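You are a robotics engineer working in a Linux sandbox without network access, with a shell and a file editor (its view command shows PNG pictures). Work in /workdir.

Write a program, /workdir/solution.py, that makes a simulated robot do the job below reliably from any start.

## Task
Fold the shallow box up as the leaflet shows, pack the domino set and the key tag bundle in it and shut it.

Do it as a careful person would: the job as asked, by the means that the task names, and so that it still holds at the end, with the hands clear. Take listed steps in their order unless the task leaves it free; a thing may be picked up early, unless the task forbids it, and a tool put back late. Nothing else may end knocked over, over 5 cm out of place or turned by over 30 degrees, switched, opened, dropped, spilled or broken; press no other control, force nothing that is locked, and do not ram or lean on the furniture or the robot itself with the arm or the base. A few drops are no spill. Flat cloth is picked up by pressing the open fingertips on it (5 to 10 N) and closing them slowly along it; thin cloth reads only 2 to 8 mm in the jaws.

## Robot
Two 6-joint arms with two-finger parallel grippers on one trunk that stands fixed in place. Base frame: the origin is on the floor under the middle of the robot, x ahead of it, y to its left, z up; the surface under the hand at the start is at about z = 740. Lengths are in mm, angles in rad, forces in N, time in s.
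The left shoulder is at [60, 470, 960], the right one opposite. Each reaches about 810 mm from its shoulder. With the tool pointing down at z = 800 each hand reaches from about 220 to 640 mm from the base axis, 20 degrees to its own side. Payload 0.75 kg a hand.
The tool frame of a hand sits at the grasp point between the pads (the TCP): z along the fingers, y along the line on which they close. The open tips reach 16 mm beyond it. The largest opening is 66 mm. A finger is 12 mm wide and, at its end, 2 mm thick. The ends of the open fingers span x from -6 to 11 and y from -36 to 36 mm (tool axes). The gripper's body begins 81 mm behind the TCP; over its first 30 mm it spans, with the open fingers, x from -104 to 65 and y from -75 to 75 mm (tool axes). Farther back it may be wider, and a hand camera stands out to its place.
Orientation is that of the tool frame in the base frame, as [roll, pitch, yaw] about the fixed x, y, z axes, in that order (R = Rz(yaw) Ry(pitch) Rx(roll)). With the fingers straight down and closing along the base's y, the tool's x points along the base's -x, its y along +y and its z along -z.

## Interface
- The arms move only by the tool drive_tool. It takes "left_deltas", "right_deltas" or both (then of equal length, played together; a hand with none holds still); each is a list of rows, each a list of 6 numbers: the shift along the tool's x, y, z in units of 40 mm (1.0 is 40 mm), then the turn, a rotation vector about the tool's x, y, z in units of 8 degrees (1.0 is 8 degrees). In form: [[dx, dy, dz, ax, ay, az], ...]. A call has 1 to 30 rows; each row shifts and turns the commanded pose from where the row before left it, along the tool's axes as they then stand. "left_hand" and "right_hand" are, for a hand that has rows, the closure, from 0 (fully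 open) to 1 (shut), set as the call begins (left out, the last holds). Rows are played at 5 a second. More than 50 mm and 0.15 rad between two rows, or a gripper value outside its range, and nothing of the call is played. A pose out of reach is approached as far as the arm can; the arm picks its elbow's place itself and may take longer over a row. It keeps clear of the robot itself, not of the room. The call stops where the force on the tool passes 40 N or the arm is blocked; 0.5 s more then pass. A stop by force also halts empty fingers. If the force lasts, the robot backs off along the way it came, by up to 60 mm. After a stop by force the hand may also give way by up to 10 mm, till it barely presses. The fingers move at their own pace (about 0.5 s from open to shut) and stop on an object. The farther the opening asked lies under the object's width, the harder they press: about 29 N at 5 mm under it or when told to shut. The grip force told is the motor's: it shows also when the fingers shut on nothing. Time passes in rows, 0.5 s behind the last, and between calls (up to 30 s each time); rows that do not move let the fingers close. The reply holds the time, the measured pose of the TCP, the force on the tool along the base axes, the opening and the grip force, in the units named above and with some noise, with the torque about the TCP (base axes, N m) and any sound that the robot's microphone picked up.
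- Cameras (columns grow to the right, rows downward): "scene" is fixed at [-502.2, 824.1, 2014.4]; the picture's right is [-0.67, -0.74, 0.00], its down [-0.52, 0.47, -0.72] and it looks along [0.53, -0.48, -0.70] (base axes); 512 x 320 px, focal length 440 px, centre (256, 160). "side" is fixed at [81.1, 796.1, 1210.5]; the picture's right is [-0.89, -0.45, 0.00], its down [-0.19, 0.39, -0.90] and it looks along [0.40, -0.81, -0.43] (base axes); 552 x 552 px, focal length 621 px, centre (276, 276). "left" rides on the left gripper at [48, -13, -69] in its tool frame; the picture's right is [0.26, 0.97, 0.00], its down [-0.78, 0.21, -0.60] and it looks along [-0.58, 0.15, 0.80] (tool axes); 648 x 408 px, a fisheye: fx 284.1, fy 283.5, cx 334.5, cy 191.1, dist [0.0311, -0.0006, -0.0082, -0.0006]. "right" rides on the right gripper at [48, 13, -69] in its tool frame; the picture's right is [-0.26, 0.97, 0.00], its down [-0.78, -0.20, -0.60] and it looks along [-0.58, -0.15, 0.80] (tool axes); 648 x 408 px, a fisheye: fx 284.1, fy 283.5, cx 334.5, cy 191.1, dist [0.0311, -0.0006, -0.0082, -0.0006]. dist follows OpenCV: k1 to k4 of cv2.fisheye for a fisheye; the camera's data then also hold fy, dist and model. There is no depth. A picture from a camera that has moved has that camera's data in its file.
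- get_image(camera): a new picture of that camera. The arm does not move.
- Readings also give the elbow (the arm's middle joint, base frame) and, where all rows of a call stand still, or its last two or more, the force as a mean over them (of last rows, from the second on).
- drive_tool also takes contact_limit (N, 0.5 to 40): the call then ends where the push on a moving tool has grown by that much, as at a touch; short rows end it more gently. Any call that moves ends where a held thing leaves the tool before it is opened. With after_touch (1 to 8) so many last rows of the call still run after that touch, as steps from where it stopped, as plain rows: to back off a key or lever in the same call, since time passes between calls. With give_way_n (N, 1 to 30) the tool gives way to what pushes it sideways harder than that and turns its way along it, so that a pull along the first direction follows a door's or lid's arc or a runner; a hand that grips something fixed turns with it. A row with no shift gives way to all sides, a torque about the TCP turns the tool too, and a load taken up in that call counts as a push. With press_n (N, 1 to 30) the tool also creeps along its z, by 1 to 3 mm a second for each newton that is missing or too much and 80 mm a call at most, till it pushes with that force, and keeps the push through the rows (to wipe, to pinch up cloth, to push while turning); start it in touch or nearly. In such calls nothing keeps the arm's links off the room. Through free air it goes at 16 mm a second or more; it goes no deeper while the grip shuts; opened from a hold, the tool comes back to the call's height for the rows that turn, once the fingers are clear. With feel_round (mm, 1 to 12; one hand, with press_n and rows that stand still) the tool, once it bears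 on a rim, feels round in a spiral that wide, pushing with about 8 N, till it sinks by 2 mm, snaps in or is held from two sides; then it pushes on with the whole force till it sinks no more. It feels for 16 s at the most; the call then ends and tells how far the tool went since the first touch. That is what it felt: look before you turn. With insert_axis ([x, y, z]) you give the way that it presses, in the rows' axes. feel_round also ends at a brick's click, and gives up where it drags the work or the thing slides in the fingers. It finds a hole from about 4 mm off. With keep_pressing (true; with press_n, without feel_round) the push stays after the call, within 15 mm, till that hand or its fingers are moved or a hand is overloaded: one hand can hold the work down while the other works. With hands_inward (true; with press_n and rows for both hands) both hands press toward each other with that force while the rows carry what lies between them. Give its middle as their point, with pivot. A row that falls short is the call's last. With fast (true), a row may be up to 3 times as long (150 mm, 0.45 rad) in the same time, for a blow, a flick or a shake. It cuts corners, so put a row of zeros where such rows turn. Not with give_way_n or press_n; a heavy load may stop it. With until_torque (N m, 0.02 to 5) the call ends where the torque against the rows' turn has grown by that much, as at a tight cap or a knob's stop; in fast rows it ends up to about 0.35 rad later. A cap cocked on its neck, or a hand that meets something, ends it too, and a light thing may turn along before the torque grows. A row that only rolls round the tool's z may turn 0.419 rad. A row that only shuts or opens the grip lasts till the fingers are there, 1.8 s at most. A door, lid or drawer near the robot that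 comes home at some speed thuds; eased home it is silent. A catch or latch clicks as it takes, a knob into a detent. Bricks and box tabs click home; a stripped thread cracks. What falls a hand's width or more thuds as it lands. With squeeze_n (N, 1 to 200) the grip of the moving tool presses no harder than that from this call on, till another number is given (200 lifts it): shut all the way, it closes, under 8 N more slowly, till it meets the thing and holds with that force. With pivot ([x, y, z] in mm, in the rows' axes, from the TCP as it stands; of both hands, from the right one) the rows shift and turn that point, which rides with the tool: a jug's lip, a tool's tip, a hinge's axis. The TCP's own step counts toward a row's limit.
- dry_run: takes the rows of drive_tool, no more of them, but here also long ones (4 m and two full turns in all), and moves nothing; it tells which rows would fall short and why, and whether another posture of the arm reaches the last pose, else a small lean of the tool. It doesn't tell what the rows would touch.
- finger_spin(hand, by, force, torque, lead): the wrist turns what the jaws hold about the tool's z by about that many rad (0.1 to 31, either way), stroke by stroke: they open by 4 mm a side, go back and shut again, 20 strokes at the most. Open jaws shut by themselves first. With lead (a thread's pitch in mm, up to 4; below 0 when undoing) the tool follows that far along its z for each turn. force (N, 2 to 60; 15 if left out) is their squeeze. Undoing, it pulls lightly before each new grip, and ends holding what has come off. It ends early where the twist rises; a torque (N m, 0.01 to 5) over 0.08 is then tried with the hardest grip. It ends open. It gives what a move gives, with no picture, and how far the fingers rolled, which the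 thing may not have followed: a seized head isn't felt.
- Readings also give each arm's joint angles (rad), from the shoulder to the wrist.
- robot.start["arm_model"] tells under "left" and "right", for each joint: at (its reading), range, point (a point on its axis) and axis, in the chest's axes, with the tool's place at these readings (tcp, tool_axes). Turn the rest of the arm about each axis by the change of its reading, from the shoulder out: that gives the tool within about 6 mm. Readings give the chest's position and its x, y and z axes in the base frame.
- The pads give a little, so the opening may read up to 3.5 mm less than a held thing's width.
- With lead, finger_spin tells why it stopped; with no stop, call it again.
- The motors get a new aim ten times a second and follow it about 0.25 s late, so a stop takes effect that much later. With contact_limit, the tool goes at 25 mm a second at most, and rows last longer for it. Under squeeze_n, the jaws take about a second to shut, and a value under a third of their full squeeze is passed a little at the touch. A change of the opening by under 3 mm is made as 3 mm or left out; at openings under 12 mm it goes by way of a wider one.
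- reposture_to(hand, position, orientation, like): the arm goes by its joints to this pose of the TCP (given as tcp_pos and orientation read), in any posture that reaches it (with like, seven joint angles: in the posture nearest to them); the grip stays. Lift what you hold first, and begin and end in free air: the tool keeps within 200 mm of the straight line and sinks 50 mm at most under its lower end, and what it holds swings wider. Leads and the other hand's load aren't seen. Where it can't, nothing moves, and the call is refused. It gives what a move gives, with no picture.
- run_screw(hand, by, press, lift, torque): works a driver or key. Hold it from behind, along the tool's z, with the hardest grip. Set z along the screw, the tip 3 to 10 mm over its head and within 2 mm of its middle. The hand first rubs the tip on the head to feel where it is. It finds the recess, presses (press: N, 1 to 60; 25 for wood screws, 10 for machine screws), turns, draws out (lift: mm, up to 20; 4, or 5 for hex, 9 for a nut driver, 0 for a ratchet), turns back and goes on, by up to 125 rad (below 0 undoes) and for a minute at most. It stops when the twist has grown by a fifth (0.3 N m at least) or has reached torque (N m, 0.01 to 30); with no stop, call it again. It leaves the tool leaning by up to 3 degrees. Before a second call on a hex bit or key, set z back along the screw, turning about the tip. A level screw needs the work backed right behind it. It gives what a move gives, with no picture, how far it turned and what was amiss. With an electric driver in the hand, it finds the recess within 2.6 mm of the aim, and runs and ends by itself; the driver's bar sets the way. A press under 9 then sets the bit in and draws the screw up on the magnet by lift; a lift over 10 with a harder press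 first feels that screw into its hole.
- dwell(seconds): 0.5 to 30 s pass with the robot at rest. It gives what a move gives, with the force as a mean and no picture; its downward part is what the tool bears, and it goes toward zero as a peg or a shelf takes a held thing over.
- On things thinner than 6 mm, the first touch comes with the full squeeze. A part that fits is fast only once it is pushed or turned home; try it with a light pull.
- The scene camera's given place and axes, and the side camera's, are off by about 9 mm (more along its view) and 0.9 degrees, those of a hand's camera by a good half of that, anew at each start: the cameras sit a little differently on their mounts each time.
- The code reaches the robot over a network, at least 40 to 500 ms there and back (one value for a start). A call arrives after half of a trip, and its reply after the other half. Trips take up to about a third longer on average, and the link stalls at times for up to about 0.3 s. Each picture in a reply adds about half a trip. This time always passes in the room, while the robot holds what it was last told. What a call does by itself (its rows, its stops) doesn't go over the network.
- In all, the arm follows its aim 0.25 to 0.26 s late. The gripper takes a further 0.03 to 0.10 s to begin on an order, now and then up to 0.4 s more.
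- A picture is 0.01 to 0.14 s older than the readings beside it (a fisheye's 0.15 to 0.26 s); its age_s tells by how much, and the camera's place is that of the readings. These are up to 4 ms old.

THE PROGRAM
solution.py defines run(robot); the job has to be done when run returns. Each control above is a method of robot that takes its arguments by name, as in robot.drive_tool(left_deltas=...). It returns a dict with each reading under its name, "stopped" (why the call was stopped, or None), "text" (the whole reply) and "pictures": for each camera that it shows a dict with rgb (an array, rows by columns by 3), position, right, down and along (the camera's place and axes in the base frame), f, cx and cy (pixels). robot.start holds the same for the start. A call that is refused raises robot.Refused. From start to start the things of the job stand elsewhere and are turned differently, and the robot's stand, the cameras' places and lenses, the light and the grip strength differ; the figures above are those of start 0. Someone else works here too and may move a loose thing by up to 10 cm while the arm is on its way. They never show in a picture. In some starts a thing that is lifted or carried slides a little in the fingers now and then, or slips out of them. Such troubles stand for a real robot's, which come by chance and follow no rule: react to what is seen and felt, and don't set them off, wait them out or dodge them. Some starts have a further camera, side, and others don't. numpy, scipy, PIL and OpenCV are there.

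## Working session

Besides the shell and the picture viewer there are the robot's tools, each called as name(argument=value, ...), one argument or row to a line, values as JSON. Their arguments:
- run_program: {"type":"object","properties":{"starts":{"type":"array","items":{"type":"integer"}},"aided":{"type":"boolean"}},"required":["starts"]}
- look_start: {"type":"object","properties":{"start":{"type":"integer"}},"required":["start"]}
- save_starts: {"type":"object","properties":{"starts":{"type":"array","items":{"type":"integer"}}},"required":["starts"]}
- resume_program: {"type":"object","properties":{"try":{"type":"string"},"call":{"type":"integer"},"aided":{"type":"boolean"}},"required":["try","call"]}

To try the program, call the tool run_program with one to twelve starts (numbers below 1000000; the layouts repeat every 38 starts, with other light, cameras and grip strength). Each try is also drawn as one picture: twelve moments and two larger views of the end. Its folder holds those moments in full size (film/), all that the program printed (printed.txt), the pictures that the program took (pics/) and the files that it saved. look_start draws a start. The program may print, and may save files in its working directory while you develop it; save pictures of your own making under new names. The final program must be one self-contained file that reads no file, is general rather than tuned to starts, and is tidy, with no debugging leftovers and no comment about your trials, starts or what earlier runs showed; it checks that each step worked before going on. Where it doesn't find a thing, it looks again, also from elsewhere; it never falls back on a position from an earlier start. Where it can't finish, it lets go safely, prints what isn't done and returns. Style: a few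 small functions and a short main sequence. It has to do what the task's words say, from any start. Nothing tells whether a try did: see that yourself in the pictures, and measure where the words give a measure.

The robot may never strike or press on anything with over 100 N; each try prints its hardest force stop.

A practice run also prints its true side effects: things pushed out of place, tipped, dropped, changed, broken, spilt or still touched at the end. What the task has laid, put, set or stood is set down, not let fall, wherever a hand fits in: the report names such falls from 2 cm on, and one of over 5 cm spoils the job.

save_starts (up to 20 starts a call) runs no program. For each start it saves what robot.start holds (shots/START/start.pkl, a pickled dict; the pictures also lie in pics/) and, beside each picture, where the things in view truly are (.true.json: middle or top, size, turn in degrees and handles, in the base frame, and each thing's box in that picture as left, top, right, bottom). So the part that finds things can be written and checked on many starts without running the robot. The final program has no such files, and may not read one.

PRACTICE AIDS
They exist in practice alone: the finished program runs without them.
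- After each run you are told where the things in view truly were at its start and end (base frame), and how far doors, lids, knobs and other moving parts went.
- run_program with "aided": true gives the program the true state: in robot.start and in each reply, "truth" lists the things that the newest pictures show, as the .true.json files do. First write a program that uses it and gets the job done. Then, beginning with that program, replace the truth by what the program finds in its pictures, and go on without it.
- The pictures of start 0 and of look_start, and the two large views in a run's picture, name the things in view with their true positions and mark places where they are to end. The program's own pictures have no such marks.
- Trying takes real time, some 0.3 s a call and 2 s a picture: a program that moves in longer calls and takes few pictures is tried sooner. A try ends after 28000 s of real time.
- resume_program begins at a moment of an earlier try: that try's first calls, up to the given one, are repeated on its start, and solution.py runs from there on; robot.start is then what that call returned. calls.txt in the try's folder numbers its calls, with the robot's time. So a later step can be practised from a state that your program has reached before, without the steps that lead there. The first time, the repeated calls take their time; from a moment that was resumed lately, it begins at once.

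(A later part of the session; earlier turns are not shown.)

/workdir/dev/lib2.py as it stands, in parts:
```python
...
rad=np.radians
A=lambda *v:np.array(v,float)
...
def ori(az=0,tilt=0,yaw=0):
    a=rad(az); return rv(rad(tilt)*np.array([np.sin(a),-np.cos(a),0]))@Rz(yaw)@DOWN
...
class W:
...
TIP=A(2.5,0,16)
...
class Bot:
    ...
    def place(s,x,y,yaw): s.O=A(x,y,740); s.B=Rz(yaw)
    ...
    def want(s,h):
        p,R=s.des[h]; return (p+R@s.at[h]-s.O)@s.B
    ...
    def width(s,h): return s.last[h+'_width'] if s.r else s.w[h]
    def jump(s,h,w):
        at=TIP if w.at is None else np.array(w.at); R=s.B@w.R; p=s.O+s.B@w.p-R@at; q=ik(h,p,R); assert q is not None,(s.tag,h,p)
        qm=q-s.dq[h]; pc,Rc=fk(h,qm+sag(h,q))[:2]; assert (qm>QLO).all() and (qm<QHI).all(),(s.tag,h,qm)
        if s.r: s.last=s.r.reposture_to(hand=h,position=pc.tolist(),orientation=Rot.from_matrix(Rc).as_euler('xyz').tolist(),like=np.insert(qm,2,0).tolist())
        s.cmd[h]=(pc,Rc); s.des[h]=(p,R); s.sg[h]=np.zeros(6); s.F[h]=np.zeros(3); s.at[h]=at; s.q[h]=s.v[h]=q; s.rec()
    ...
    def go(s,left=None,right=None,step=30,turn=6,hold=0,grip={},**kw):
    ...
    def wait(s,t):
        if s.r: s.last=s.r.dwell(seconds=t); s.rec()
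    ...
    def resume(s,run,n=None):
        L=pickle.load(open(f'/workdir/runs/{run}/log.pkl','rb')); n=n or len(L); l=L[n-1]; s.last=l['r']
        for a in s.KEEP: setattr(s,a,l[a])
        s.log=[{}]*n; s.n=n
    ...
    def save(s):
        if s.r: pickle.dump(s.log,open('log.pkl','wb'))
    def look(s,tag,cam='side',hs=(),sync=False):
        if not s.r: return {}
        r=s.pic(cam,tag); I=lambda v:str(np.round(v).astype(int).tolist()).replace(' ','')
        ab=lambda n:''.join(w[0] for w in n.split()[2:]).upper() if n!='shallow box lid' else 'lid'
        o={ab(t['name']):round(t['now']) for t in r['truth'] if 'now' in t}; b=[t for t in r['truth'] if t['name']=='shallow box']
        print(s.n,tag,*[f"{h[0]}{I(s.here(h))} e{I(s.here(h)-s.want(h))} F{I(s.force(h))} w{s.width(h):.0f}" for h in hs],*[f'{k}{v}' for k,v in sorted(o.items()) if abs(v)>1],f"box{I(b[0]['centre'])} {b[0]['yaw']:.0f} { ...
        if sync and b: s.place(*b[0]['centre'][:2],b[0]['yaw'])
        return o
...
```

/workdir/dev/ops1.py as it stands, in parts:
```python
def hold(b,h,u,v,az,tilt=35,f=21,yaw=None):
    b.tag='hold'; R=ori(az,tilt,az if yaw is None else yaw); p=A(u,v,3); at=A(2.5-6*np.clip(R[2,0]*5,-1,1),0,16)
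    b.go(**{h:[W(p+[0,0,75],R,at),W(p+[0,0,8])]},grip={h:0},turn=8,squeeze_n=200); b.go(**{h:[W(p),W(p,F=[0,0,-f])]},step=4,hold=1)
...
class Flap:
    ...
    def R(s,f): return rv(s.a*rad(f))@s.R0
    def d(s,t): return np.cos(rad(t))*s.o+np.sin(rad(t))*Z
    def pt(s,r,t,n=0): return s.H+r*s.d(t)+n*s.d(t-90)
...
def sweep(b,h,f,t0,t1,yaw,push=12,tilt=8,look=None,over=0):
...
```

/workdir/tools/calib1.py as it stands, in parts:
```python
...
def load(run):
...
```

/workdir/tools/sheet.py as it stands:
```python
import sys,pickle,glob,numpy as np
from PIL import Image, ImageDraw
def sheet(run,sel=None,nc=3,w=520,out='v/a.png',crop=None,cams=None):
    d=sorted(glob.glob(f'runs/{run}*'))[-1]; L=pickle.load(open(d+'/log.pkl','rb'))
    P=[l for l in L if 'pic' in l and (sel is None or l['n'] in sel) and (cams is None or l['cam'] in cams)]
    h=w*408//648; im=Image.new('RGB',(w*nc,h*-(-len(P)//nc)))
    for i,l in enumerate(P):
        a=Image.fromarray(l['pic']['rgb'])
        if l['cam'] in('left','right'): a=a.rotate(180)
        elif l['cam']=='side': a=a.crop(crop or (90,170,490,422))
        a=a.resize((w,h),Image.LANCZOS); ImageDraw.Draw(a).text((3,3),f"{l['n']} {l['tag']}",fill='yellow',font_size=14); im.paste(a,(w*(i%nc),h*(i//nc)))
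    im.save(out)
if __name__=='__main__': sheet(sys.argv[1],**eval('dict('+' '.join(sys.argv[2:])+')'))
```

```bash
cd /workdir
python - <<'E'
import pickle
L=pickle.load(open('runs/048_start0/log.pkl','rb'))
for l in L[111:117]:
    print(l['n'],[x for x in l['r']['text'].split('\n') if not x.startswith(('left','right','chest','t:'))])
E
python tools/sheet.py 048 'sel=[112,114,118],w=520,nc=3,crop=(240,200,440,326)'
```

```text
112 []
113 []
114 []
115 []
116 []
117 []
```

View /workdir/v/a.png

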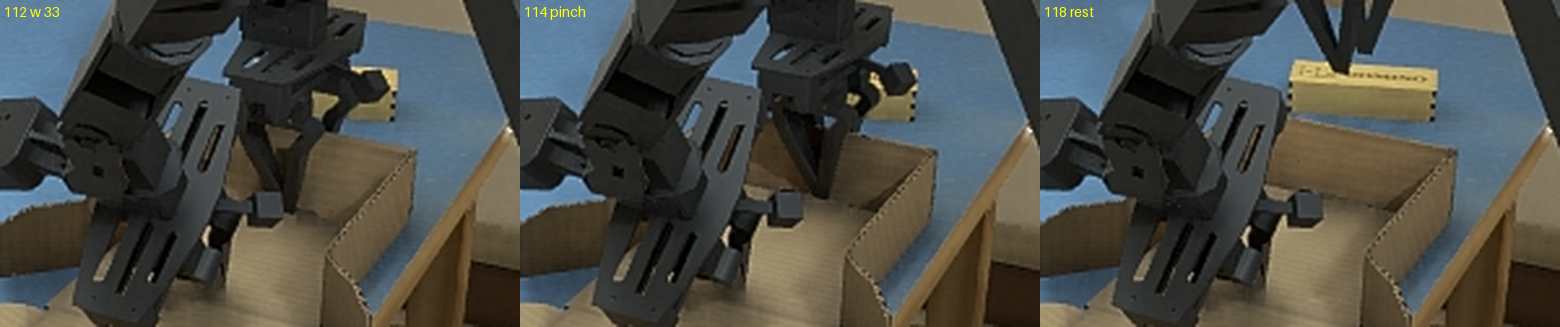

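```bash
cd /workdir && cat > dev/e25.py <<'E'
def run(robot):
    b=Bot(robot); b.resume('048_start0',118); h='right'
    try:
        b.jump(h,W([0,-77,110],ori(0,0,90))); p=A(0,-76.5,54)
        b.go(right=[W(p+8*Z),W(p)],grip={h:0},step=8)
        for F in (6,12,18,24):
            b.go(right=W(p-F/8*Z,F=-F*Z),hold=2); b.look(f'F{F}','side',[h])
        b.wait(8); b.look('held','side',[h]); b.go(right=[W(p),W(p+70*Z)]); b.look('rest')
    finally: b.save()
if __name__=='__main__': run(None)
E
cat dev/kin.py dev/lib2.py dev/ops1.py dev/e25.py > solution.py && python solution.py
```

```text
(no output)
```

resume_program(
  try="048_start0",
  call=118,
  aided=true,
)

```text
start 0: the program ran to its end; ended at 288 s after 14 calls; force stops 0; side effects: flat box is still touched; picture: runs/049_start0/film.png
truly, at the start (base frame, mm): shallow box middle [425.0, 19.0, 741.0], turned -1.0 degrees; domino set middle [440.0, -317.0, 753.0], turned -164.0 degrees; shallow box inside top [425.0, 21.0, 743.0], turned -1.0 degrees; key tag bundle middle [505.0, 373.0, 752.0], turned 163.0 degrees; shallow box left front ear middle [321.0, -86.0, 741.0], turned to -0.0 degrees (shut 90.0, open 0.0); shallow box front wall middle [423.0, -87.0, 741.0], turned to -0.0 degrees (shut 90.0, open 0.0); shallow box wall top middle [422.0, -116.0, 741.0], turned to -0.0 degrees (shut 90.0, open 0.0); shallow box inner wall middle [421.0, -144.0, 741.0], turned to 0.0 degrees (shut 90.0, open 0.0); shallow box left side middle [323.0, 22.0, 741.0], turned to -0.0 degrees (shut 90.0, open 0.0); shallow box right front ear middle [524.0, -90.0, 741.0], turned to -0.0 degrees (shut 90.0, open 0.0); shallow box left back ear middle [326.0, 128.0, 741.0],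 turned to 0.0 degrees (shut 90.0, open 0.0); shallow box right side middle [527.0, 17.0, 741.0], turned to -0.0 degrees (shut 90.0, open 0.0); shallow box back wall middle [427.0, 126.0, 741.0], turned to -0.0 degrees (shut 90.0, open 0.0); shallow box left lid wing middle [339.0, 233.0, 741.0], turned to 0.0 degrees (shut 90.0, open 0.0); shallow box lid middle [430.0, 228.0, 741.0], turned to 0.0 degrees (shut 90.0, open 0.0); shallow box right back ear middle [529.0, 123.0, 741.0], turned to 0.0 degrees (shut 90.0, open 0.0)
truly, at the end (base frame, mm): shallow box middle [401.0, -72.0, 741.0], turned -2.0 degrees; domino set middle [440.0, -317.0, 753.0], turned -164.0 degrees; shallow box inside top [401.0, -70.0, 743.0], turned -2.0 degrees; key tag bundle middle [505.0, 373.0, 752.0], turned 163.0 degrees; shallow box back wall middle [404.0, 35.0, 741.0], turned to 0.1 degrees (shut 90.0, open 0.0); shallow box wall top middle [399.0, -150.0, 793.0], turned to 69.8 degrees (shut 90.0, open 0.0); shallow box left back ear middle [308.0, 29.0, 766.0], turned to -44.9 degrees (shut 90.0, open 0.0); shallow box right back ear middle [500.0, 24.0, 766.0], turned to -44.9 degrees (shut 90.0, open 0.0); shallow box left side middle [325.0, -70.0, 767.0], turned to 90.0 degrees (shut 90.0, open 0.0); shallow box right side middle [478.0, -74.0, 767.0], turned to 90.0 degrees (shut 90.0, open 0.0); shallow box inner wall middle [399.0, -146.0, 769.0], turned to 108.0 degrees (shut 90.0, open 0.0); shallow box front wall middle [399.0, -153.0, 767.0], turned to 89.7 degrees (shut 90.0, open 0.0); shallow box left front ear middle [352.0, -149.0, 767.0], turned to 89.6 degrees (shut 90.0, open 0.0); shallow box right front ear middle [446.0, -151.0, 767.0], turned to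 89.6 degrees (shut 90.0, open 0.0); shallow box lid middle [407.0, 136.0, 742.0], turned to -0.1 degrees (shut 90.0, open 0.0); shallow box left lid wing middle [317.0, 142.0, 748.0], turned to 19.8 degrees (shut 90.0, open 0.0)
truly, parts that move: shallow box left front ear turns from 90 (shut) to 0 (open) degrees: -0 at the start, -0 to 90.2 on the way, 89.6 at the end; shallow box front wall turns from 90 (shut) to 0 (open) degrees: -0 at the start, -0 to 90.5 on the way, 89.7 at the end; shallow box wall top turns from 90 (shut) to 0 (open) degrees: -0 at the start, -0 to 97.8 on the way, 69.8 at the end; shallow box inner wall turns from 90 (shut) to 0 (open) degrees: 0 at the start, 0 to 109.5 on the way, 108 at the end; shallow box left side turns from 90 (shut) to 0 (open) degrees: -0 at the start, -0 to 90 on the way, 90 at the end; shallow box right front ear turns from 90 (shut) to 0 (open) degrees: -0 at the start, -0 to 90.3 on the way, 89.6 at the end; shallow box left back ear turns from 90 (shut) to 0 (open) degrees: 0 at the start, -44.9 to 0 on the way, -44.9 at the end; shallow box right side turns from 90 (shut) to 0 (open) degrees: -0 at the start, -0 to 90 on the way, 90 at the end
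122 F6 r[1,-77,56] e[1,0,2] F[-1,-2,12] w0 FW90 IW108 LBE-45 LFE90 LLW20 LS90 RBE-45 RFE90 RS90 WT70 box[401,-72,741] -2 0
124 F12 r[1,-77,55] e[1,-1,3] F[-3,-2,22] w0 FW90 IW108 LBE-45 LFE90 LLW20 LS90 RBE-45 RFE90 RS90 WT70 box[401,-72,741] -2 0
126 F18 r[2,-78,55] e[2,-1,3] F[-1,-2,28] w0 FW90 IW108 LBE-45 LFE90 LLW20 LS90 RBE-45 RFE90 RS90 WT70 box[401,-72,741] -2 0
128 F24 r[2,-77,55] e[2,-1,4] F[-2,-3,34] w0 FW90 IW108 LBE-45 LFE90 LLW20 LS90 RBE-45 RFE90 RS90 WT70 box[401,-72,741] -2 0
130 held r[2,-77,55] e[2,-1,4] F[-1,-2,34] w0 FW90 IW108 LBE-45 LFE90 LLW20 LS90 RBE-45 RFE90 RS90 WT70 box[401,-72,741] -2 0
132 rest FW90 IW108 LBE-45 LFE90 LLW20 LS90 RBE-45 RFE90 RS90 WT70 box[401,-72,741] -2 0
```

```bash
cd /workdir
cat > dev/e25.py <<'E'
def run(robot):
    b=Bot(robot); b.resume('048_start0',114); h='right'; L=lambda t:b.look(t,'side',[h])
    try:
        for N in (14,8,5):
            b.go(right=W([0,-78.5,5],F=-3*Z),grip={h:0},squeeze_n=N,hold=6); L(f'N {N}'); print(b.last['right_grip_force'],b.width(h))
        b.go(right=W([0,-78.5,5]),grip={h:0},squeeze_n=200,hold=4); L('full')
        b.go(**{h:[W([0,-78.5,6]),W([0,-78.5,6]),W([0,-78,100])]},grip={h:40}); L('rest')
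    finally: b.save()
if __name__=='__main__': run(None)
E
cat dev/kin.py dev/lib2.py dev/ops1.py dev/e25.py > solution.py
```

```text
(no output)
```

resume_program(
  try="048_start0",
  call=114,
  aided=true,
)

```text
start 0: the program ran to its end; ended at 274 s after 10 calls; force stops 0; side effects: flat box is still touched; picture: runs/050_start0/film.png
truly, at the start (base frame, mm): shallow box middle [425.0, 19.0, 741.0], turned -1.0 degrees; domino set middle [440.0, -317.0, 753.0], turned -164.0 degrees; shallow box inside top [425.0, 21.0, 743.0], turned -1.0 degrees; key tag bundle middle [505.0, 373.0, 752.0], turned 163.0 degrees; shallow box left front ear middle [321.0, -86.0, 741.0], turned to -0.0 degrees (shut 90.0, open 0.0); shallow box front wall middle [423.0, -87.0, 741.0], turned to -0.0 degrees (shut 90.0, open 0.0); shallow box wall top middle [422.0, -116.0, 741.0], turned to -0.0 degrees (shut 90.0, open 0.0); shallow box inner wall middle [421.0, -144.0, 741.0], turned to 0.0 degrees (shut 90.0, open 0.0); shallow box left side middle [323.0, 22.0, 741.0], turned to -0.0 degrees (shut 90.0, open 0.0); shallow box right front ear middle [524.0, -90.0, 741.0], turned to -0.0 degrees (shut 90.0, open 0.0); shallow box left back ear middle [326.0, 128.0, 741.0], turned to 0.0 degrees (shut 90.0, open 0.0); shallow box right side middle [527.0, 17.0, 741.0], turned to -0.0 degrees (shut 90.0, open 0.0); shallow box back wall middle [427.0, 126.0, 741.0], turned to -0.0 degrees (shut 90.0, open 0.0); shallow box left lid wing middle [339.0, 233.0, 741.0], turned to 0.0 degrees (shut 90.0, open 0.0); shallow box lid middle [430.0, 228.0, 741.0], turned to 0.0 degrees (shut 90.0, open 0.0); shallow box right back ear middle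 [529.0, 123.0, 741.0], turned to 0.0 degrees (shut 90.0, open 0.0)
truly, at the end (base frame, mm): shallow box middle [401.0, -72.0, 741.0], turned -2.0 degrees; domino set middle [440.0, -317.0, 753.0], turned -164.0 degrees; shallow box inside top [401.0, -70.0, 743.0], turned -2.0 degrees; key tag bundle middle [505.0, 373.0, 752.0], turned 163.0 degrees; shallow box back wall middle [404.0, 35.0, 742.0], turned to 0.0 degrees (shut 90.0, open 0.0); shallow box wall top middle [399.0, -151.0, 792.0], turned to 76.9 degrees (shut 90.0, open 0.0); shallow box inner wall middle [399.0, -147.0, 768.0], turned to 102.1 degrees (shut 90.0, open 0.0); shallow box front wall middle [399.0, -154.0, 767.0], turned to 89.6 degrees (shut 90.0, open 0.0); shallow box right front ear middle [446.0, -152.0, 767.0], turned to 89.6 degrees (shut 90.0, open 0.0); shallow box left back ear middle [308.0, 29.0, 766.0], turned to -44.9 degrees (shut 90.0, open 0.0); shallow box right back ear middle [500.0, 23.0, 766.0], turned to -44.9 degrees (shut 90.0, open 0.0); shallow box left front ear middle [352.0, -149.0, 767.0], turned to 89.6 degrees (shut 90.0, open 0.0); shallow box left side middle [325.0, -70.0, 767.0], turned to 90.0 degrees (shut 90.0, open 0.0); shallow box right side middle [477.0, -74.0, 767.0], turned to 90.0 degrees (shut 90.0, open 0.0); shallow box lid middle [407.0, 136.0, 742.0], turned to -0.1 degrees (shut 90.0, open 0.0); shallow box left lid wing middle [317.0, 142.0, 748.0], turned to 19.8 degrees (shut 90.0, open 0.0)
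truly, parts that move: shallow box left front ear turns from 90 (shut) to 0 (open) degrees: -0 at the start, -0 to 90.2 on the way, 89.6 at the end; shallow box front wall turns from 90 (shut) to 0 (open) degrees: -0 at the start, -0 to 90.5 on the way, 89.6 at the end; shallow box wall top turns from 90 (shut) to 0 (open) degrees: -0 at the start, -0 to 97.8 on the way, 76.9 at the end; shallow box inner wall turns from 90 (shut) to 0 (open) degrees: 0 at the start, 0 to 109.5 on the way, 102.1 at the end; shallow box left side turns from 90 (shut) to 0 (open) degrees: -0 at the start, -0 to 90 on the way, 90 at the end; shallow box right front ear turns from 90 (shut) to 0 (open) degrees: -0 at the start, -0 to 90.3 on the way, 89.6 at the end; shallow box left back ear turns from 90 (shut) to 0 (open) degrees: 0 at the start, -44.9 to 0 on the way, -44.9 at the end; shallow box right side turns from 90 (shut) to 0 (open) degrees: -0 at the start, -0 to 90 on the way, 90 at the end
116 N 14 r[-1,-77,4] e[-1,1,-1] F[1,2,7] w8 FW90 IW109 LBE-45 LFE90 LLW20 LS90 RBE-45 RFE90 RS90 WT71 box[401,-72,741] -2 0
15.6 8.5
118 N 8 r[-1,-77,4] e[-1,1,-1] F[3,3,7] w9 FW90 IW108 LBE-45 LFE90 LLW20 LS90 RBE-45 RFE90 RS90 WT72 box[401,-72,741] -2 0
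8.8 8.8
120 N 5 r[-1,-77,4] e[-1,1,-1] F[1,2,6] w9 FW90 IW106 LBE-45 LFE90 LLW20 LS90 RBE-45 RFE90 RS90 WT74 box[401,-72,741] -2 0
6.1 9.0
122 full r[-1,-77,4] e[-1,1,-1] F[-1,-1,-5] w8 FW90 IW106 LBE-45 LFE90 LLW20 LS90 RBE-45 RFE90 RS90 WT74 box[401,-72,742] -2 0
124 rest r[2,-79,99] e[2,-1,-1] F[0,0,-2] w40 FW90 IW102 LBE-45 LFE90 LLW20 LS90 RBE-45 RFE90 RS90 WT77 box[401,-72,741] -2 0
```

```bash
cd /workdir
cat > dev/e25.py <<'E'
def run(robot):
    b=Bot(robot); b.resume('050_start0',124); h='right'
    try:
        b.jump(h,W([0,-77,110],ori(0,0,90))); p=A(0,-76.5,53)
        b.go(right=[W(p+8*Z),W(p)],grip={h:0},step=8)
        for F in (6,13,20):
            b.go(right=W(p-F/8*Z,F=-F*Z),hold=2); b.look(f'F{F}','side',[h])
        b.wait(8); b.look('held','side',[h]); b.go(right=[W(p),W(p+70*Z)]); b.look('rest')
    finally: b.save()
if __name__=='__main__': run(None)
E
cat dev/kin.py dev/lib2.py dev/ops1.py dev/e25.py > solution.py
```

```text
(no output)
```

resume_program(
  try="050_start0",
  call=124,
  aided=true,
)

```text
start 0: the program ran to its end; ended at 293 s after 12 calls; force stops 0; side effects: flat box is still touched; picture: runs/051_start0/film.png
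truly, at the start (base frame, mm): shallow box middle [425.0, 19.0, 741.0], turned -1.0 degrees; domino set middle [440.0, -317.0, 753.0], turned -164.0 degrees; shallow box inside top [425.0, 21.0, 743.0], turned -1.0 degrees; key tag bundle middle [505.0, 373.0, 752.0], turned 163.0 degrees; shallow box left front ear middle [321.0, -86.0, 741.0], turned to -0.0 degrees (shut 90.0, open 0.0); shallow box front wall middle [423.0, -87.0, 741.0], turned to -0.0 degrees (shut 90.0, open 0.0); shallow box wall top middle [422.0, -116.0, 741.0], turned to -0.0 degrees (shut 90.0, open 0.0); shallow box inner wall middle [421.0, -144.0, 741.0], turned to 0.0 degrees (shut 90.0, open 0.0); shallow box left side middle [323.0, 22.0, 741.0], turned to -0.0 degrees (shut 90.0, open 0.0); shallow box right front ear middle [524.0, -90.0, 741.0], turned to -0.0 degrees (shut 90.0, open 0.0); shallow box left back ear middle [326.0, 128.0, 741.0], turned to 0.0 degrees (shut 90.0, open 0.0); shallow box right side middle [527.0, 17.0, 741.0], turned to -0.0 degrees (shut 90.0, open 0.0); shallow box back wall middle [427.0, 126.0, 741.0], turned to -0.0 degrees (shut 90.0, open 0.0); shallow box left lid wing middle [339.0, 233.0, 741.0], turned to 0.0 degrees (shut 90.0, open 0.0); shallow box lid middle [430.0, 228.0, 741.0], turned to 0.0 degrees (shut 90.0, open 0.0); shallow box right back ear middle [529.0, 123.0, 741.0], turned to 0.0 degrees (shut 90.0, open 0.0)
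truly, at the end (base frame, mm): shallow box middle [401.0, -72.0, 741.0], turned -2.0 degrees; domino set middle [440.0, -317.0, 753.0], turned -164.0 degrees; shallow box inside top [401.0, -70.0, 743.0], turned -2.0 degrees; key tag bundle middle [505.0, 373.0, 752.0], turned 163.0 degrees; shallow box back wall middle [404.0, 35.0, 742.0], turned to 0.0 degrees (shut 90.0, open 0.0); shallow box wall top middle [399.0, -151.0, 792.0], turned to 89.0 degrees (shut 90.0, open 0.0); shallow box left back ear middle [308.0, 29.0, 766.0], turned to -44.9 degrees (shut 90.0, open 0.0); shallow box right back ear middle [500.0, 23.0, 766.0], turned to -44.9 degrees (shut 90.0, open 0.0); shallow box left side middle [325.0, -70.0, 767.0], turned to 90.0 degrees (shut 90.0, open 0.0); shallow box right side middle [478.0, -74.0, 767.0], turned to 90.0 degrees (shut 90.0, open 0.0); shallow box inner wall middle [399.0, -147.0, 767.0], turned to 90.2 degrees (shut 90.0, open 0.0); shallow box front wall middle [399.0, -154.0, 767.0], turned to 89.4 degrees (shut 90.0, open 0.0); shallow box left front ear middle [352.0, -149.0, 767.0], turned to 89.6 degrees (shut 90.0, open 0.0); shallow box right front ear middle [446.0, -152.0, 767.0], turned to 89.6 degrees (shut 90.0, open 0.0); shallow box lid middle [407.0, 136.0, 742.0], turned to -0.1 degrees (shut 90.0, open 0.0); shallow box left lid wing middle [317.0, 142.0, 748.0], turned to 19.8 degrees (shut 90.0, open 0.0)
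truly, parts that move: shallow box left front ear turns from 90 (shut) to 0 (open) degrees: -0 at the start, -0 to 90 on the way, 89.6 at the end; shallow box front wall turns from 90 (shut) to 0 (open) degrees: -0 at the start, -0 to 90.5 on the way, 89.4 at the end; shallow box wall top turns from 90 (shut) to 0 (open) degrees: -0 at the start, -0 to 89 on the way, 89 at the end; shallow box inner wall turns from 90 (shut) to 0 (open) degrees: 0 at the start, 0 to 109.5 on the way, 90.2 at the end; shallow box left side turns from 90 (shut) to 0 (open) degrees: -0 at the start, -0 to 90 on the way, 90 at the end; shallow box right front ear turns from 90 (shut) to 0 (open) degrees: -0 at the start, -0 to 90 on the way, 89.6 at the end; shallow box left back ear turns from 90 (shut) to 0 (open) degrees: 0 at the start, -44.9 to 0 on the way, -44.9 at the end; shallow box right side turns from 90 (shut) to 0 (open) degrees: -0 at the start, -0 to 90 on the way, 90 at the end
   SOUND 126 heard: click, click
128 F6 r[1,-76,53] e[1,1,1] F[-1,-2,13] w0 FW90 IW94 LBE-45 LFE90 LLW20 LS90 RBE-45 RFE90 RS90 WT85 box[401,-72,741] -2 0
130 F13 r[1,-76,53] e[1,0,2] F[1,1,18] w0 FW90 IW90 LBE-45 LFE90 LLW20 LS90 RBE-45 RFE90 RS90 WT89 box[401,-72,741] -2 0
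132 F20 r[1,-76,53] e[1,0,3] F[1,0,26] w0 FW90 IW90 LBE-45 LFE90 LLW20 LS90 RBE-45 RFE90 RS90 WT89 box[401,-72,741] -2 0
134 held r[1,-76,53] e[1,1,3] F[0,0,27] w0 FW90 IW90 LBE-45 LFE90 LLW20 LS90 RBE-45 RFE90 RS90 WT89 box[401,-72,741] -2 0
136 rest FW89 IW90 LBE-45 LFE90 LLW20 LS90 RBE-45 RFE90 RS90 WT89 box[401,-72,741] -2 0
```

```bash
cd /workdir
cat >> dev/ops1.py <<'E'
def push_ear(b,h,s,R,look=None):
    b.tag=f'back ear{s}'; at=A(2.5,0,2); H=A(76.5*s,78.2,49); d=lambda t:A(-s*np.sin(rad(t)),np.cos(rad(t)),0)
    P=lambda t,F,r=36:W(H+r*d(t)-10*d(t+90),R,at,F*d(t+90))
    p=P(-66,0).p; b.go(**{h:[W(p+60*Z,R,at),W(p)]},grip={h:0},turn=8)
    b.go(**{h:[P(t,np.clip((t+50)/25,0,2)) for t in range(-56,165,10)]+[P(166,3)]},hold=1); b.wait(9)
    if look: b.look('held',look,[h])
    b.go(**{h:[P(t,(t-90)/35) for t in range(150,80,-15)]+[W(P(85,0).p+70*Z)]})
E
cat > dev/e30.py <<'E'
def run(robot):
    b=Bot(robot); b.resume('051_start0',136)
    try:
        p=b.want('left'); b.go(left=[W(p),W(p+[0,30,60]),W([0,260,120],ori(0,0,0))]); 
        hold(b,'right',0,160,90,40,yaw=0)
        for s in (1,-1): sweep(b,'left',Flap((72*s,245),s*U,41.3,90),18,163,0,tilt=8)
        b.look('rest',sync=True)
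        b.jump('left',W([0,300,110],ori(0,0,90)))
        sweep(b,'left',Flap((0,284.6),V,40.4,0),17,163,90,tilt=8); b.look('rest',sync=True)
        p=b.want('right'); b.go(right=[W(p),W(p+[0,-40,70]),W([0,-78,110],ori(0,0,0),TIP)],grip={'right':40})
        b.go(right=W([0,-78,25])); b.go(right=W([0,-78,25]),grip={'right':0},hold=3); b.go(right=W([0,-78,25],F=-10*Z))
        for s in (1,-1): push_ear(b,'left',s,ori(-55,18,90),'side')
        b.look('rest',sync=True)
    finally: b.save()
if __name__=='__main__': run(None)
E
cat dev/kin.py dev/lib2.py dev/ops1.py dev/e30.py > solution.py && python solution.py
```

```text
! sweep {'l joint': (0.08, array([0.5, 1.1, 0.6, 0.1, 1.5, 0.5]))}
! sweep {'l joint': (0.07, array([0.5, 1.1, 0.6, 0.1, 1.5, 0.5])), 'l leaflet': (-2.0, 'd405')}
! back ear1 {'l joint': (0.12, array([0.8, 1.1, 0.7, 0.1, 1.1, 2.3]))}
```

```bash
cd /workdir && sed -i "s/41.3,90),18,163,0,tilt=8)/41.3,90),18,163,0,tilt=0 if s>0 else 8)/" dev/e30.py && cat dev/kin.py dev/lib2.py dev/ops1.py dev/e30.py > solution.py && python solution.py
```

```text
! back ear1 {'l joint': (0.12, array([0.8, 1.1, 0.7, 0.1, 1.1, 2.3]))}
```

resume_program(
  try="051_start0",
  call=136,
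  aided=true,
)

```text
start 0: the program ran to its end; ended at 416 s after 33 calls; force stops 0; side effects: flat box front is still touched; flat box inner is still touched; picture: runs/052_start0/film.png
truly, at the start (base frame, mm): shallow box middle [425.0, 19.0, 741.0], turned -1.0 degrees; domino set middle [440.0, -317.0, 753.0], turned -164.0 degrees; shallow box inside top [425.0, 21.0, 743.0], turned -1.0 degrees; key tag bundle middle [505.0, 373.0, 752.0], turned 163.0 degrees; shallow box left front ear middle [321.0, -86.0, 741.0], turned to -0.0 degrees (shut 90.0, open 0.0); shallow box front wall middle [423.0, -87.0, 741.0], turned to -0.0 degrees (shut 90.0, open 0.0); shallow box wall top middle [422.0, -116.0, 741.0], turned to -0.0 degrees (shut 90.0, open 0.0); shallow box inner wall middle [421.0, -144.0, 741.0], turned to 0.0 degrees (shut 90.0, open 0.0); shallow box left side middle [323.0, 22.0, 741.0], turned to -0.0 degrees (shut 90.0, open 0.0); shallow box right front ear middle [524.0, -90.0, 741.0], turned to -0.0 degrees (shut 90.0, open 0.0); shallow box left back ear middle [326.0, 128.0, 741.0], turned to 0.0 degrees (shut 90.0, open 0.0); shallow box right side middle [527.0, 17.0, 741.0], turned to -0.0 degrees (shut 90.0, open 0.0); shallow box back wall middle [427.0, 126.0, 741.0], turned to -0.0 degrees (shut 90.0, open 0.0); shallow box left lid wing middle [339.0, 233.0, 741.0], turned to 0.0 degrees (shut 90.0, open 0.0); shallow box lid middle [430.0, 228.0, 741.0], turned to 0.0 degrees (shut 90.0, open 0.0); shallow box right back ear middle [529.0, 123.0, 741.0], turned to 0.0 degrees (shut 90.0, open 0.0)
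truly, at the end (base frame, mm): shallow box middle [399.0, -74.0, 742.0], turned -3.0 degrees; domino set middle [440.0, -317.0, 753.0], turned -164.0 degrees; shallow box inside top [399.0, -72.0, 743.0], turned -3.0 degrees; key tag bundle middle [505.0, 373.0, 752.0], turned 163.0 degrees; shallow box wall top middle [395.0, -152.0, 792.0], turned to 89.1 degrees (shut 90.0, open 0.0); shallow box inner wall middle [395.0, -149.0, 767.0], turned to 91.5 degrees (shut 90.0, open 0.0); shallow box front wall middle [395.0, -155.0, 767.0], turned to 89.7 degrees (shut 90.0, open 0.0); shallow box right front ear middle [443.0, -154.0, 767.0], turned to 89.6 degrees (shut 90.0, open 0.0); shallow box left front ear middle [348.0, -150.0, 767.0], turned to 89.6 degrees (shut 90.0, open 0.0); shallow box left back ear middle [353.0, 1.0, 767.0], turned to 103.0 degrees (shut 90.0, open 0.0); shallow box right side middle [476.0, -77.0, 767.0], turned to 89.1 degrees (shut 90.0, open 0.0); shallow box left side middle [323.0, -70.0, 767.0], turned to 89.9 degrees (shut 90.0, open 0.0); shallow box back wall middle [404.0, 33.0, 742.0], turned to -0.0 degrees (shut 90.0, open 0.0); shallow box right back ear middle [452.0, -4.0, 767.0], turned to 103.0 degrees (shut 90.0, open 0.0); shallow box left lid wing middle [342.0, 141.0, 760.0], turned to 103.1 degrees (shut 90.0, open 0.0); shallow box lid middle [409.0, 134.0, 742.0], turned to -0.0 degrees (shut 90.0, open 0.0)
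truly, parts that move: shallow box left front ear turns from 90 (shut) to 0 (open) degrees: -0 at the start, -0 to 90 on the way, 89.6 at the end; shallow box front wall turns from 90 (shut) to 0 (open) degrees: -0 at the start, -0 to 90.5 on the way, 89.7 at the end; shallow box wall top turns from 90 (shut) to 0 (open) degrees: -0 at the start, -0 to 89.1 on the way, 89.1 at the end; shallow box inner wall turns from 90 (shut) to 0 (open) degrees: 0 at the start, 0 to 102.1 on the way, 91.5 at the end; shallow box left side turns from 90 (shut) to 0 (open) degrees: -0 at the start, -0 to 90 on the way, 89.9 at the end; shallow box right front ear turns from 90 (shut) to 0 (open) degrees: -0 at the start, -0 to 90 on the way, 89.6 at the end; shallow box left back ear turns from 90 (shut) to 0 (open) degrees: 0 at the start, -44.9 to 172 on the way, 103 at the end; shallow box right side turns from 90 (shut) to 0 (open) degrees: -0 at the start, -0 to 90 on the way, 89.1 at the end
148 rest FW89 IW90 LBE-45 LF17 LLW103 LS90 RBE-45 RLW103 RS90 WT89 box[401,-74,742] -2 0
154 rest FW89 IW90 LBE-45 LF103 LLW103 LS90 RBE-45 RLW103 RS90 WT89 box[400,-74,742] -2 0
162 held l[67,51,53] e[9,5,4] F[-5,2,1] w0 FW90 IW92 LBE-45 LFE90 LS90 RBE172 RFE90 RLW103 RS89 WT89 box[400,-73,742] -3 0
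167 held l[-64,39,52] e[-6,-7,3] F[0,4,3] w0 FW90 IW92 LBE172 LFE90 LLW103 LS90 RBE103 RFE90 RS89 WT89 box[399,-74,741] -3 0
169 rest FW90 IW92 LBE103 LFE90 LLW103 LS90 RBE103 RFE90 RS89 WT89 box[399,-74,742] -3 0
```

```bash
cd /workdir
cat >> dev/ops1.py <<'E'
def clamp(b,h):
    b.tag='clamp'; b.go(**{h:[W([0,-78,110],ori(0,0,0),TIP),W([0,-78,28])]},grip={h:30},turn=8); b.go(**{h:W([0,-78,28])},grip={h:0},hold=3); b.go(**{h:W([0,-78,28],F=-10*Z)})
def unclamp(b,h):
    b.go(**{h:W([0,-78,28])},grip={h:30},hold=2); b.go(**{h:W([0,-78,110])})
def pack(b,h,c,yaw,width,v):
    b.tag='pack'; p=(A(*c[:2],740)-b.O)@b.B; yaw=(yaw-np.degrees(np.arctan2(b.B[1,0],b.B[0,0]))+90)%180-90
    b.go(**{h:[W(b.want(h)*[1,1,0]+120*Z),W(p+120*Z,ori(0,0,yaw),TIP),W(p+12*Z)]},grip={h:66},turn=8,hold=1); b.go(**{h:W(p+12*Z)},grip={h:0},squeeze_n=200,hold=3); w=b.width(h)
    b.go(**{h:[W(p+110*Z),W([0,v,110],ori(0,0,0)),W([0,v,40])]},turn=8); b.go(**{h:W([0,v,14])},step=6,hold=1); b.look('down','side',[h])
    b.go(**{h:W([0,v,14])},grip={h:w+7},hold=2); b.go(**{h:W([0,v,110])})
def lift_lid(b,h,look=None):
    b.tag='lift lid'; f=Flap((0,81.6),V,203,0); L=lambda t:look and b.look(t,look,[h]); P=lambda t,r=18,lead=0:W(f.pt(203,t)+r*f.d(t+103),f.R(t+13+lead),TIP)
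    b.go(**{h:[P(0,100),P(0)]},grip={h:30},turn=8); b.go(**{h:P(0)},grip={h:0},hold=2); L('pinch')
    b.go(**{h:[P(t,lead=min(t/3,5)) for t in range(4,41,4)]}); b.wait(6); L('lifted')
    b.go(**{h:[P(t,lead=3) for t in (35,30,26)]}); b.go(**{h:[P(26),P(26),P(26,70)]},grip={h:30}); L('rest')
def shut(b,h,g,look=None):
    b.tag='shut'; f=Flap((0,81.6),V,203,90); L=lambda t:look and b.look(t,look,[h]); R=f.R(-35); face=f.R(-35+16)[:,2]; at=A(-5,0,16) if R[:,0]@V>0 else A(8,0,16)
    def E(t):
        d=np.interp(t,[20,50,70],[14,20,35]); k=np.clip((t-60)/10,0,1); edge=f.pt(202,t)+d*face; deep=f.pt(202-d,t,1.5)
        return W(edge+k*(deep-edge),R,at,1.3*f.d(t+90)-1.0*np.cos(rad(t))*f.d(t))
    p=E(18).p; b.go(**{h:[W(b.want(h)+[0,40,10]),W(p+[0,40,60],R,at),W(p+[0,15,0])]},grip={h:0},turn=8)
    b.go(**{h:[E(t) for t in range(18,61,3)]}); L('60'); b.go(**{h:[E(t) for t in range(63,91,3)]}); L('90')
    lid=Flap((0,81.6),V,153,90); lid.H=A(0,81.6,51.7); P=lambda t,F=1.8:W(lid.pt(117,90+t,1.5),R,at,F*lid.d(180+t*.6+36))
    b.go(**{h:[P(t) for t in range(5,26,5)]}); b.wait(6); L('25'); unclamp(b,g); b.go(**{g:W([0,-200,120])}); L('free')
    for a in (45,65,80,90):
        b.go(**{h:[P(t) for t in range(a-10,a+1,5)]},hold=1); L(f'lid {a}')
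    b.go(**{h:P(90,12)},hold=2); L('press'); b.wait(8); L('held')
    b.go(**{h:[P(90,0),W(P(90).p+20*Z)]},step=4); L('up'); b.go(**{h:W(P(90).p+[0,100,150])}); L('rest')
E
cat > dev/e31.py <<'E'
def run(robot):
    b=Bot(robot); b.resume('052_start0',169)
    try:
        b.go(left=W([0,200,150],ori(0,0,0)))
        b.place(400,-35,0); b.go(right=W([0,-78,25],ori(0,0,0),F=-2*Z),step=8,hold=1); unclamp(b,'right'); b.look('moved',sync=True)
        pack(b,'right',(440,-317),-164,45,-24); b.go(right=W([0,-200,120]))
        pack(b,'left',(505,373),163,40,34); b.go(left=W([0,250,120])); b.look('packed',sync=True)
        clamp(b,'right'); lift_lid(b,'left','side'); shut(b,'left','right','side')
    finally: b.save()
if __name__=='__main__': run(None)
E
cat dev/kin.py dev/lib2.py dev/ops1.py dev/e31.py > solution.py && python solution.py
```

```text
! pack {'l joint': (0.14, array([0.9, 1.1, 0.8, -0, 1.3, 0.9]))}
! pack {'l joint': (0.14, array([0.9, 1.1, 0.8, -0, 1.3, 0.9]))}
! lift lid {'l joint': (0.05, array([0.9, 1, 0.8, -0.6, 2.1, 0.8]))}
! lift lid {'l joint': (0.14, array([0.9, 1, 0.9, -0.6, 2.1, 0.9]))}
```

resume_program(
  try="052_start0",
  call=169,
  aided=true,
)

```text
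start 0: the program ran to its end; ended at 524 s after 62 calls; force stops 0; side effects: none; picture: runs/053_start0/film.png
truly, at the start (base frame, mm): shallow box middle [425.0, 19.0, 741.0], turned -1.0 degrees; domino set middle [440.0, -317.0, 753.0], turned -164.0 degrees; shallow box inside top [425.0, 21.0, 743.0], turned -1.0 degrees; key tag bundle middle [505.0, 373.0, 752.0], turned 163.0 degrees; shallow box left front ear middle [321.0, -86.0, 741.0], turned to -0.0 degrees (shut 90.0, open 0.0); shallow box front wall middle [423.0, -87.0, 741.0], turned to -0.0 degrees (shut 90.0, open 0.0); shallow box wall top middle [422.0, -116.0, 741.0], turned to -0.0 degrees (shut 90.0, open 0.0); shallow box inner wall middle [421.0, -144.0, 741.0], turned to 0.0 degrees (shut 90.0, open 0.0); shallow box left side middle [323.0, 22.0, 741.0], turned to -0.0 degrees (shut 90.0, open 0.0); shallow box right front ear middle [524.0, -90.0, 741.0], turned to -0.0 degrees (shut 90.0, open 0.0); shallow box left back ear middle [326.0, 128.0, 741.0], turned to 0.0 degrees (shut 90.0, open 0.0); shallow box right side middle [527.0, 17.0, 741.0], turned to -0.0 degrees (shut 90.0, open 0.0); shallow box back wall middle [427.0, 126.0, 741.0], turned to -0.0 degrees (shut 90.0, open 0.0); shallow box left lid wing middle [339.0, 233.0, 741.0], turned to 0.0 degrees (shut 90.0, open 0.0); shallow box lid middle [430.0, 228.0, 741.0], turned to 0.0 degrees (shut 90.0, open 0.0); shallow box right back ear middle [529.0, 123.0, 741.0], turned to 0.0 degrees (shut 90.0, open 0.0)
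truly, at the end (base frame, mm): shallow box middle [398.0, -36.0, 741.0], turned 0.0 degrees; domino set middle [399.0, -60.0, 756.0], turned -180.0 degrees; shallow box inside top [398.0, -34.0, 743.0], turned 0.0 degrees; key tag bundle middle [396.0, -3.0, 755.0], turned 179.0 degrees; shallow box wall top middle [398.0, -114.0, 792.0], turned to 87.5 degrees (shut 90.0, open 0.0); shallow box front wall middle [398.0, -117.0, 767.0], turned to 89.4 degrees (shut 90.0, open 0.0); shallow box inner wall middle [398.0, -110.0, 767.0], turned to 91.7 degrees (shut 90.0, open 0.0); shallow box left front ear middle [351.0, -114.0, 767.0], turned to 89.6 degrees (shut 90.0, open 0.0); shallow box left back ear middle [350.0, 37.0, 767.0], turned to 102.8 degrees (shut 90.0, open 0.0); shallow box right back ear middle [448.0, 36.0, 767.0], turned to 102.8 degrees (shut 90.0, open 0.0); shallow box back wall middle [399.0, 71.0, 746.0], turned to 10.4 degrees (shut 90.0, open 0.0); shallow box left side middle [322.0, -35.0, 767.0], turned to 89.9 degrees (shut 90.0, open 0.0); shallow box right side middle [475.0, -36.0, 767.0], turned to 89.2 degrees (shut 90.0, open 0.0); shallow box left lid wing middle [332.0, 171.0, 783.0], turned to 103.1 degrees (shut 90.0, open 0.0); shallow box right lid wing middle [467.0, 170.0, 783.0], turned to 103.1 degrees (shut 90.0, open 0.0); shallow box lid middle [400.0, 171.0, 764.0], turned to -0.4 degrees (shut 90.0, open 0.0)
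truly, parts that move: shallow box left front ear turns from 90 (shut) to 0 (open) degrees: -0 at the start, -0 to 89.8 on the way, 89.6 at the end; shallow box front wall turns from 90 (shut) to 0 (open) degrees: -0 at the start, -0 to 90.3 on the way, 89.4 at the end; shallow box wall top turns from 90 (shut) to 0 (open) degrees: -0 at the start, -0 to 89.1 on the way, 87.5 at the end; shallow box inner wall turns from 90 (shut) to 0 (open) degrees: 0 at the start, 0 to 92.3 on the way, 91.7 at the end; shallow box left side turns from 90 (shut) to 0 (open) degrees: -0 at the start, -0 to 90 on the way, 89.9 at the end; shallow box right front ear turns from 90 (shut) to 0 (open) degrees: -0 at the start, -0 to -0 on the way, -0 at the end; shallow box left back ear turns from 90 (shut) to 0 (open) degrees: 0 at the start, -44.9 to 172 on the way, 102.8 at the end; shallow box right side turns from 90 (shut) to 0 (open) degrees: -0 at the start, -0 to 90 on the way, 89.2 at the end
174 moved FW89 IW91 LBE103 LFE90 LLW103 LS90 RBE103 RLW103 RS89 WT88 box[398,-37,742] 0 0
179 down r[-1,-24,16] e[-1,0,2] F[1,0,0] w44 FW89 IW91 LBE103 LFE90 LLW103 LS90 RBE103 RLW103 RS89 WT88 box[398,-37,742] 0 0
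187 down l[-1,31,18] e[-1,-3,4] F[0,0,0] w40 FW89 IW91 LBE103 LFE90 LLW103 LS90 RBE103 RLW103 RS89 WT88 box[398,-37,741] 0 0
191 packed FW89 IW91 LBE103 LF103 LFE90 LLW103 RBE103 RLW103 RS89 WT88 box[398,-37,741] 0 0
197 pinch l[-1,282,19] e[-1,1,0] F[1,0,7] w2 FW90 IW92 LBE103 LF104 LFE90 LLW103 LS90 RBE103 RLW103 RS89 WT88 box[398,-35,741] 0 0
200 lifted l[-1,221,144] e[-1,-1,1] F[-2,3,1] w2 BW30 FW90 IW92 LBE103 LF104 LFE90 LLW103 LS90 RLW103 RS89 WT88 lid13 box[398,-35,743] 0 1
203 rest l[-1,217,145] e[-1,-3,1] F[-2,3,0] w30 FW90 IW92 LBE103 LF103 LFE90 LLW103 LS90 RBE103 RLW103 RS89 WT88 lid-3 box[398,-36,741] 0 0
206 60 l[-5,168,152] e[-5,-5,1] F[-2,1,0] w0 FW90 IW92 LBE103 LF103 LFE90 LLW103 LS90 RBE103 RLW103 RS89 WT88 box[398,-36,741] 0 0
208 90 l[-5,80,170] e[-5,-3,1] F[-3,2,0] w0 BW10 FW90 IW92 LBE103 LFE90 LLW103 LS90 RBE103 RLW103 RS89 WT88 box[398,-36,741] 0 0
211 25 l[-4,30,158] e[-4,-4,0] F[-2,2,1] w0 BW10 FW90 IW92 LBE103 LFE90 LLW103 LS90 RBE103 RLW103 RS89 WT88 box[398,-36,741] 0 0
215 free l[-4,29,158] e[-4,-4,0] F[-1,1,0] w0 BW10 FW89 IW92 LBE103 LFE90 LLW103 LS90 RBE103 RLW103 RS89 WT88 box[398,-36,741] 0 0
217 lid 45 l[-3,-2,135] e[-3,-2,-1] F[-2,3,1] w0 BW10 FW89 IW92 LBE103 LFE90 LLW103 LS90 RBE103 RLW103 RS89 WT88 box[398,-36,741] 0 0
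219 lid 65 l[1,-25,102] e[1,-1,0] F[-2,3,1] w0 BW10 FW89 IW92 LBE103 LFE90 LLW103 LS90 RBE103 RLW103 RS89 WT88 box[398,-36,741] 0 0
221 lid 80 l[0,-34,74] e[0,-1,0] F[-2,2,2] w0 BW10 FW89 IW92 LBE103 LFE90 LLW103 LS90 RBE103 RLW103 RS89 WT88 box[398,-36,741] 0 0
223 lid 90 l[0,-35,53] e[0,0,0] F[-2,3,2] w0 BW10 FW89 IW92 LBE103 LFE90 LLW103 LS90 RBE103 RLW103 RS89 WT88 box[398,-36,741] 0 0
225 press l[-4,-26,34] e[-4,9,-19] F[-1,1,7] w0 BW10 FW89 IW92 LBE103 LFE90 LLW103 LS90 RBE103 RLW103 RS89 WT88 box[398,-36,741] 0 0
227 held l[-4,-27,35] e[-4,9,-19] F[0,0,6] w0 BW10 FW89 IW92 LBE103 LFE90 LLW103 LS90 RBE103 RLW103 RS89 WT88 box[398,-36,741] 0 0
229 up l[0,-36,71] e[0,-1,-3] F[1,0,-1] w0 BW10 FW89 IW92 LBE103 LFE90 LLW103 LS90 RBE103 RLW103 RS89 WT88 box[398,-36,741] 0 0
231 rest l[0,63,201] e[0,-1,-2] F[2,-2,0] w0 BW10 FW89 IW92 LBE103 LFE90 LLW103 LS90 RBE103 RLW103 RS89 WT88 box[398,-36,741] 0 0
```

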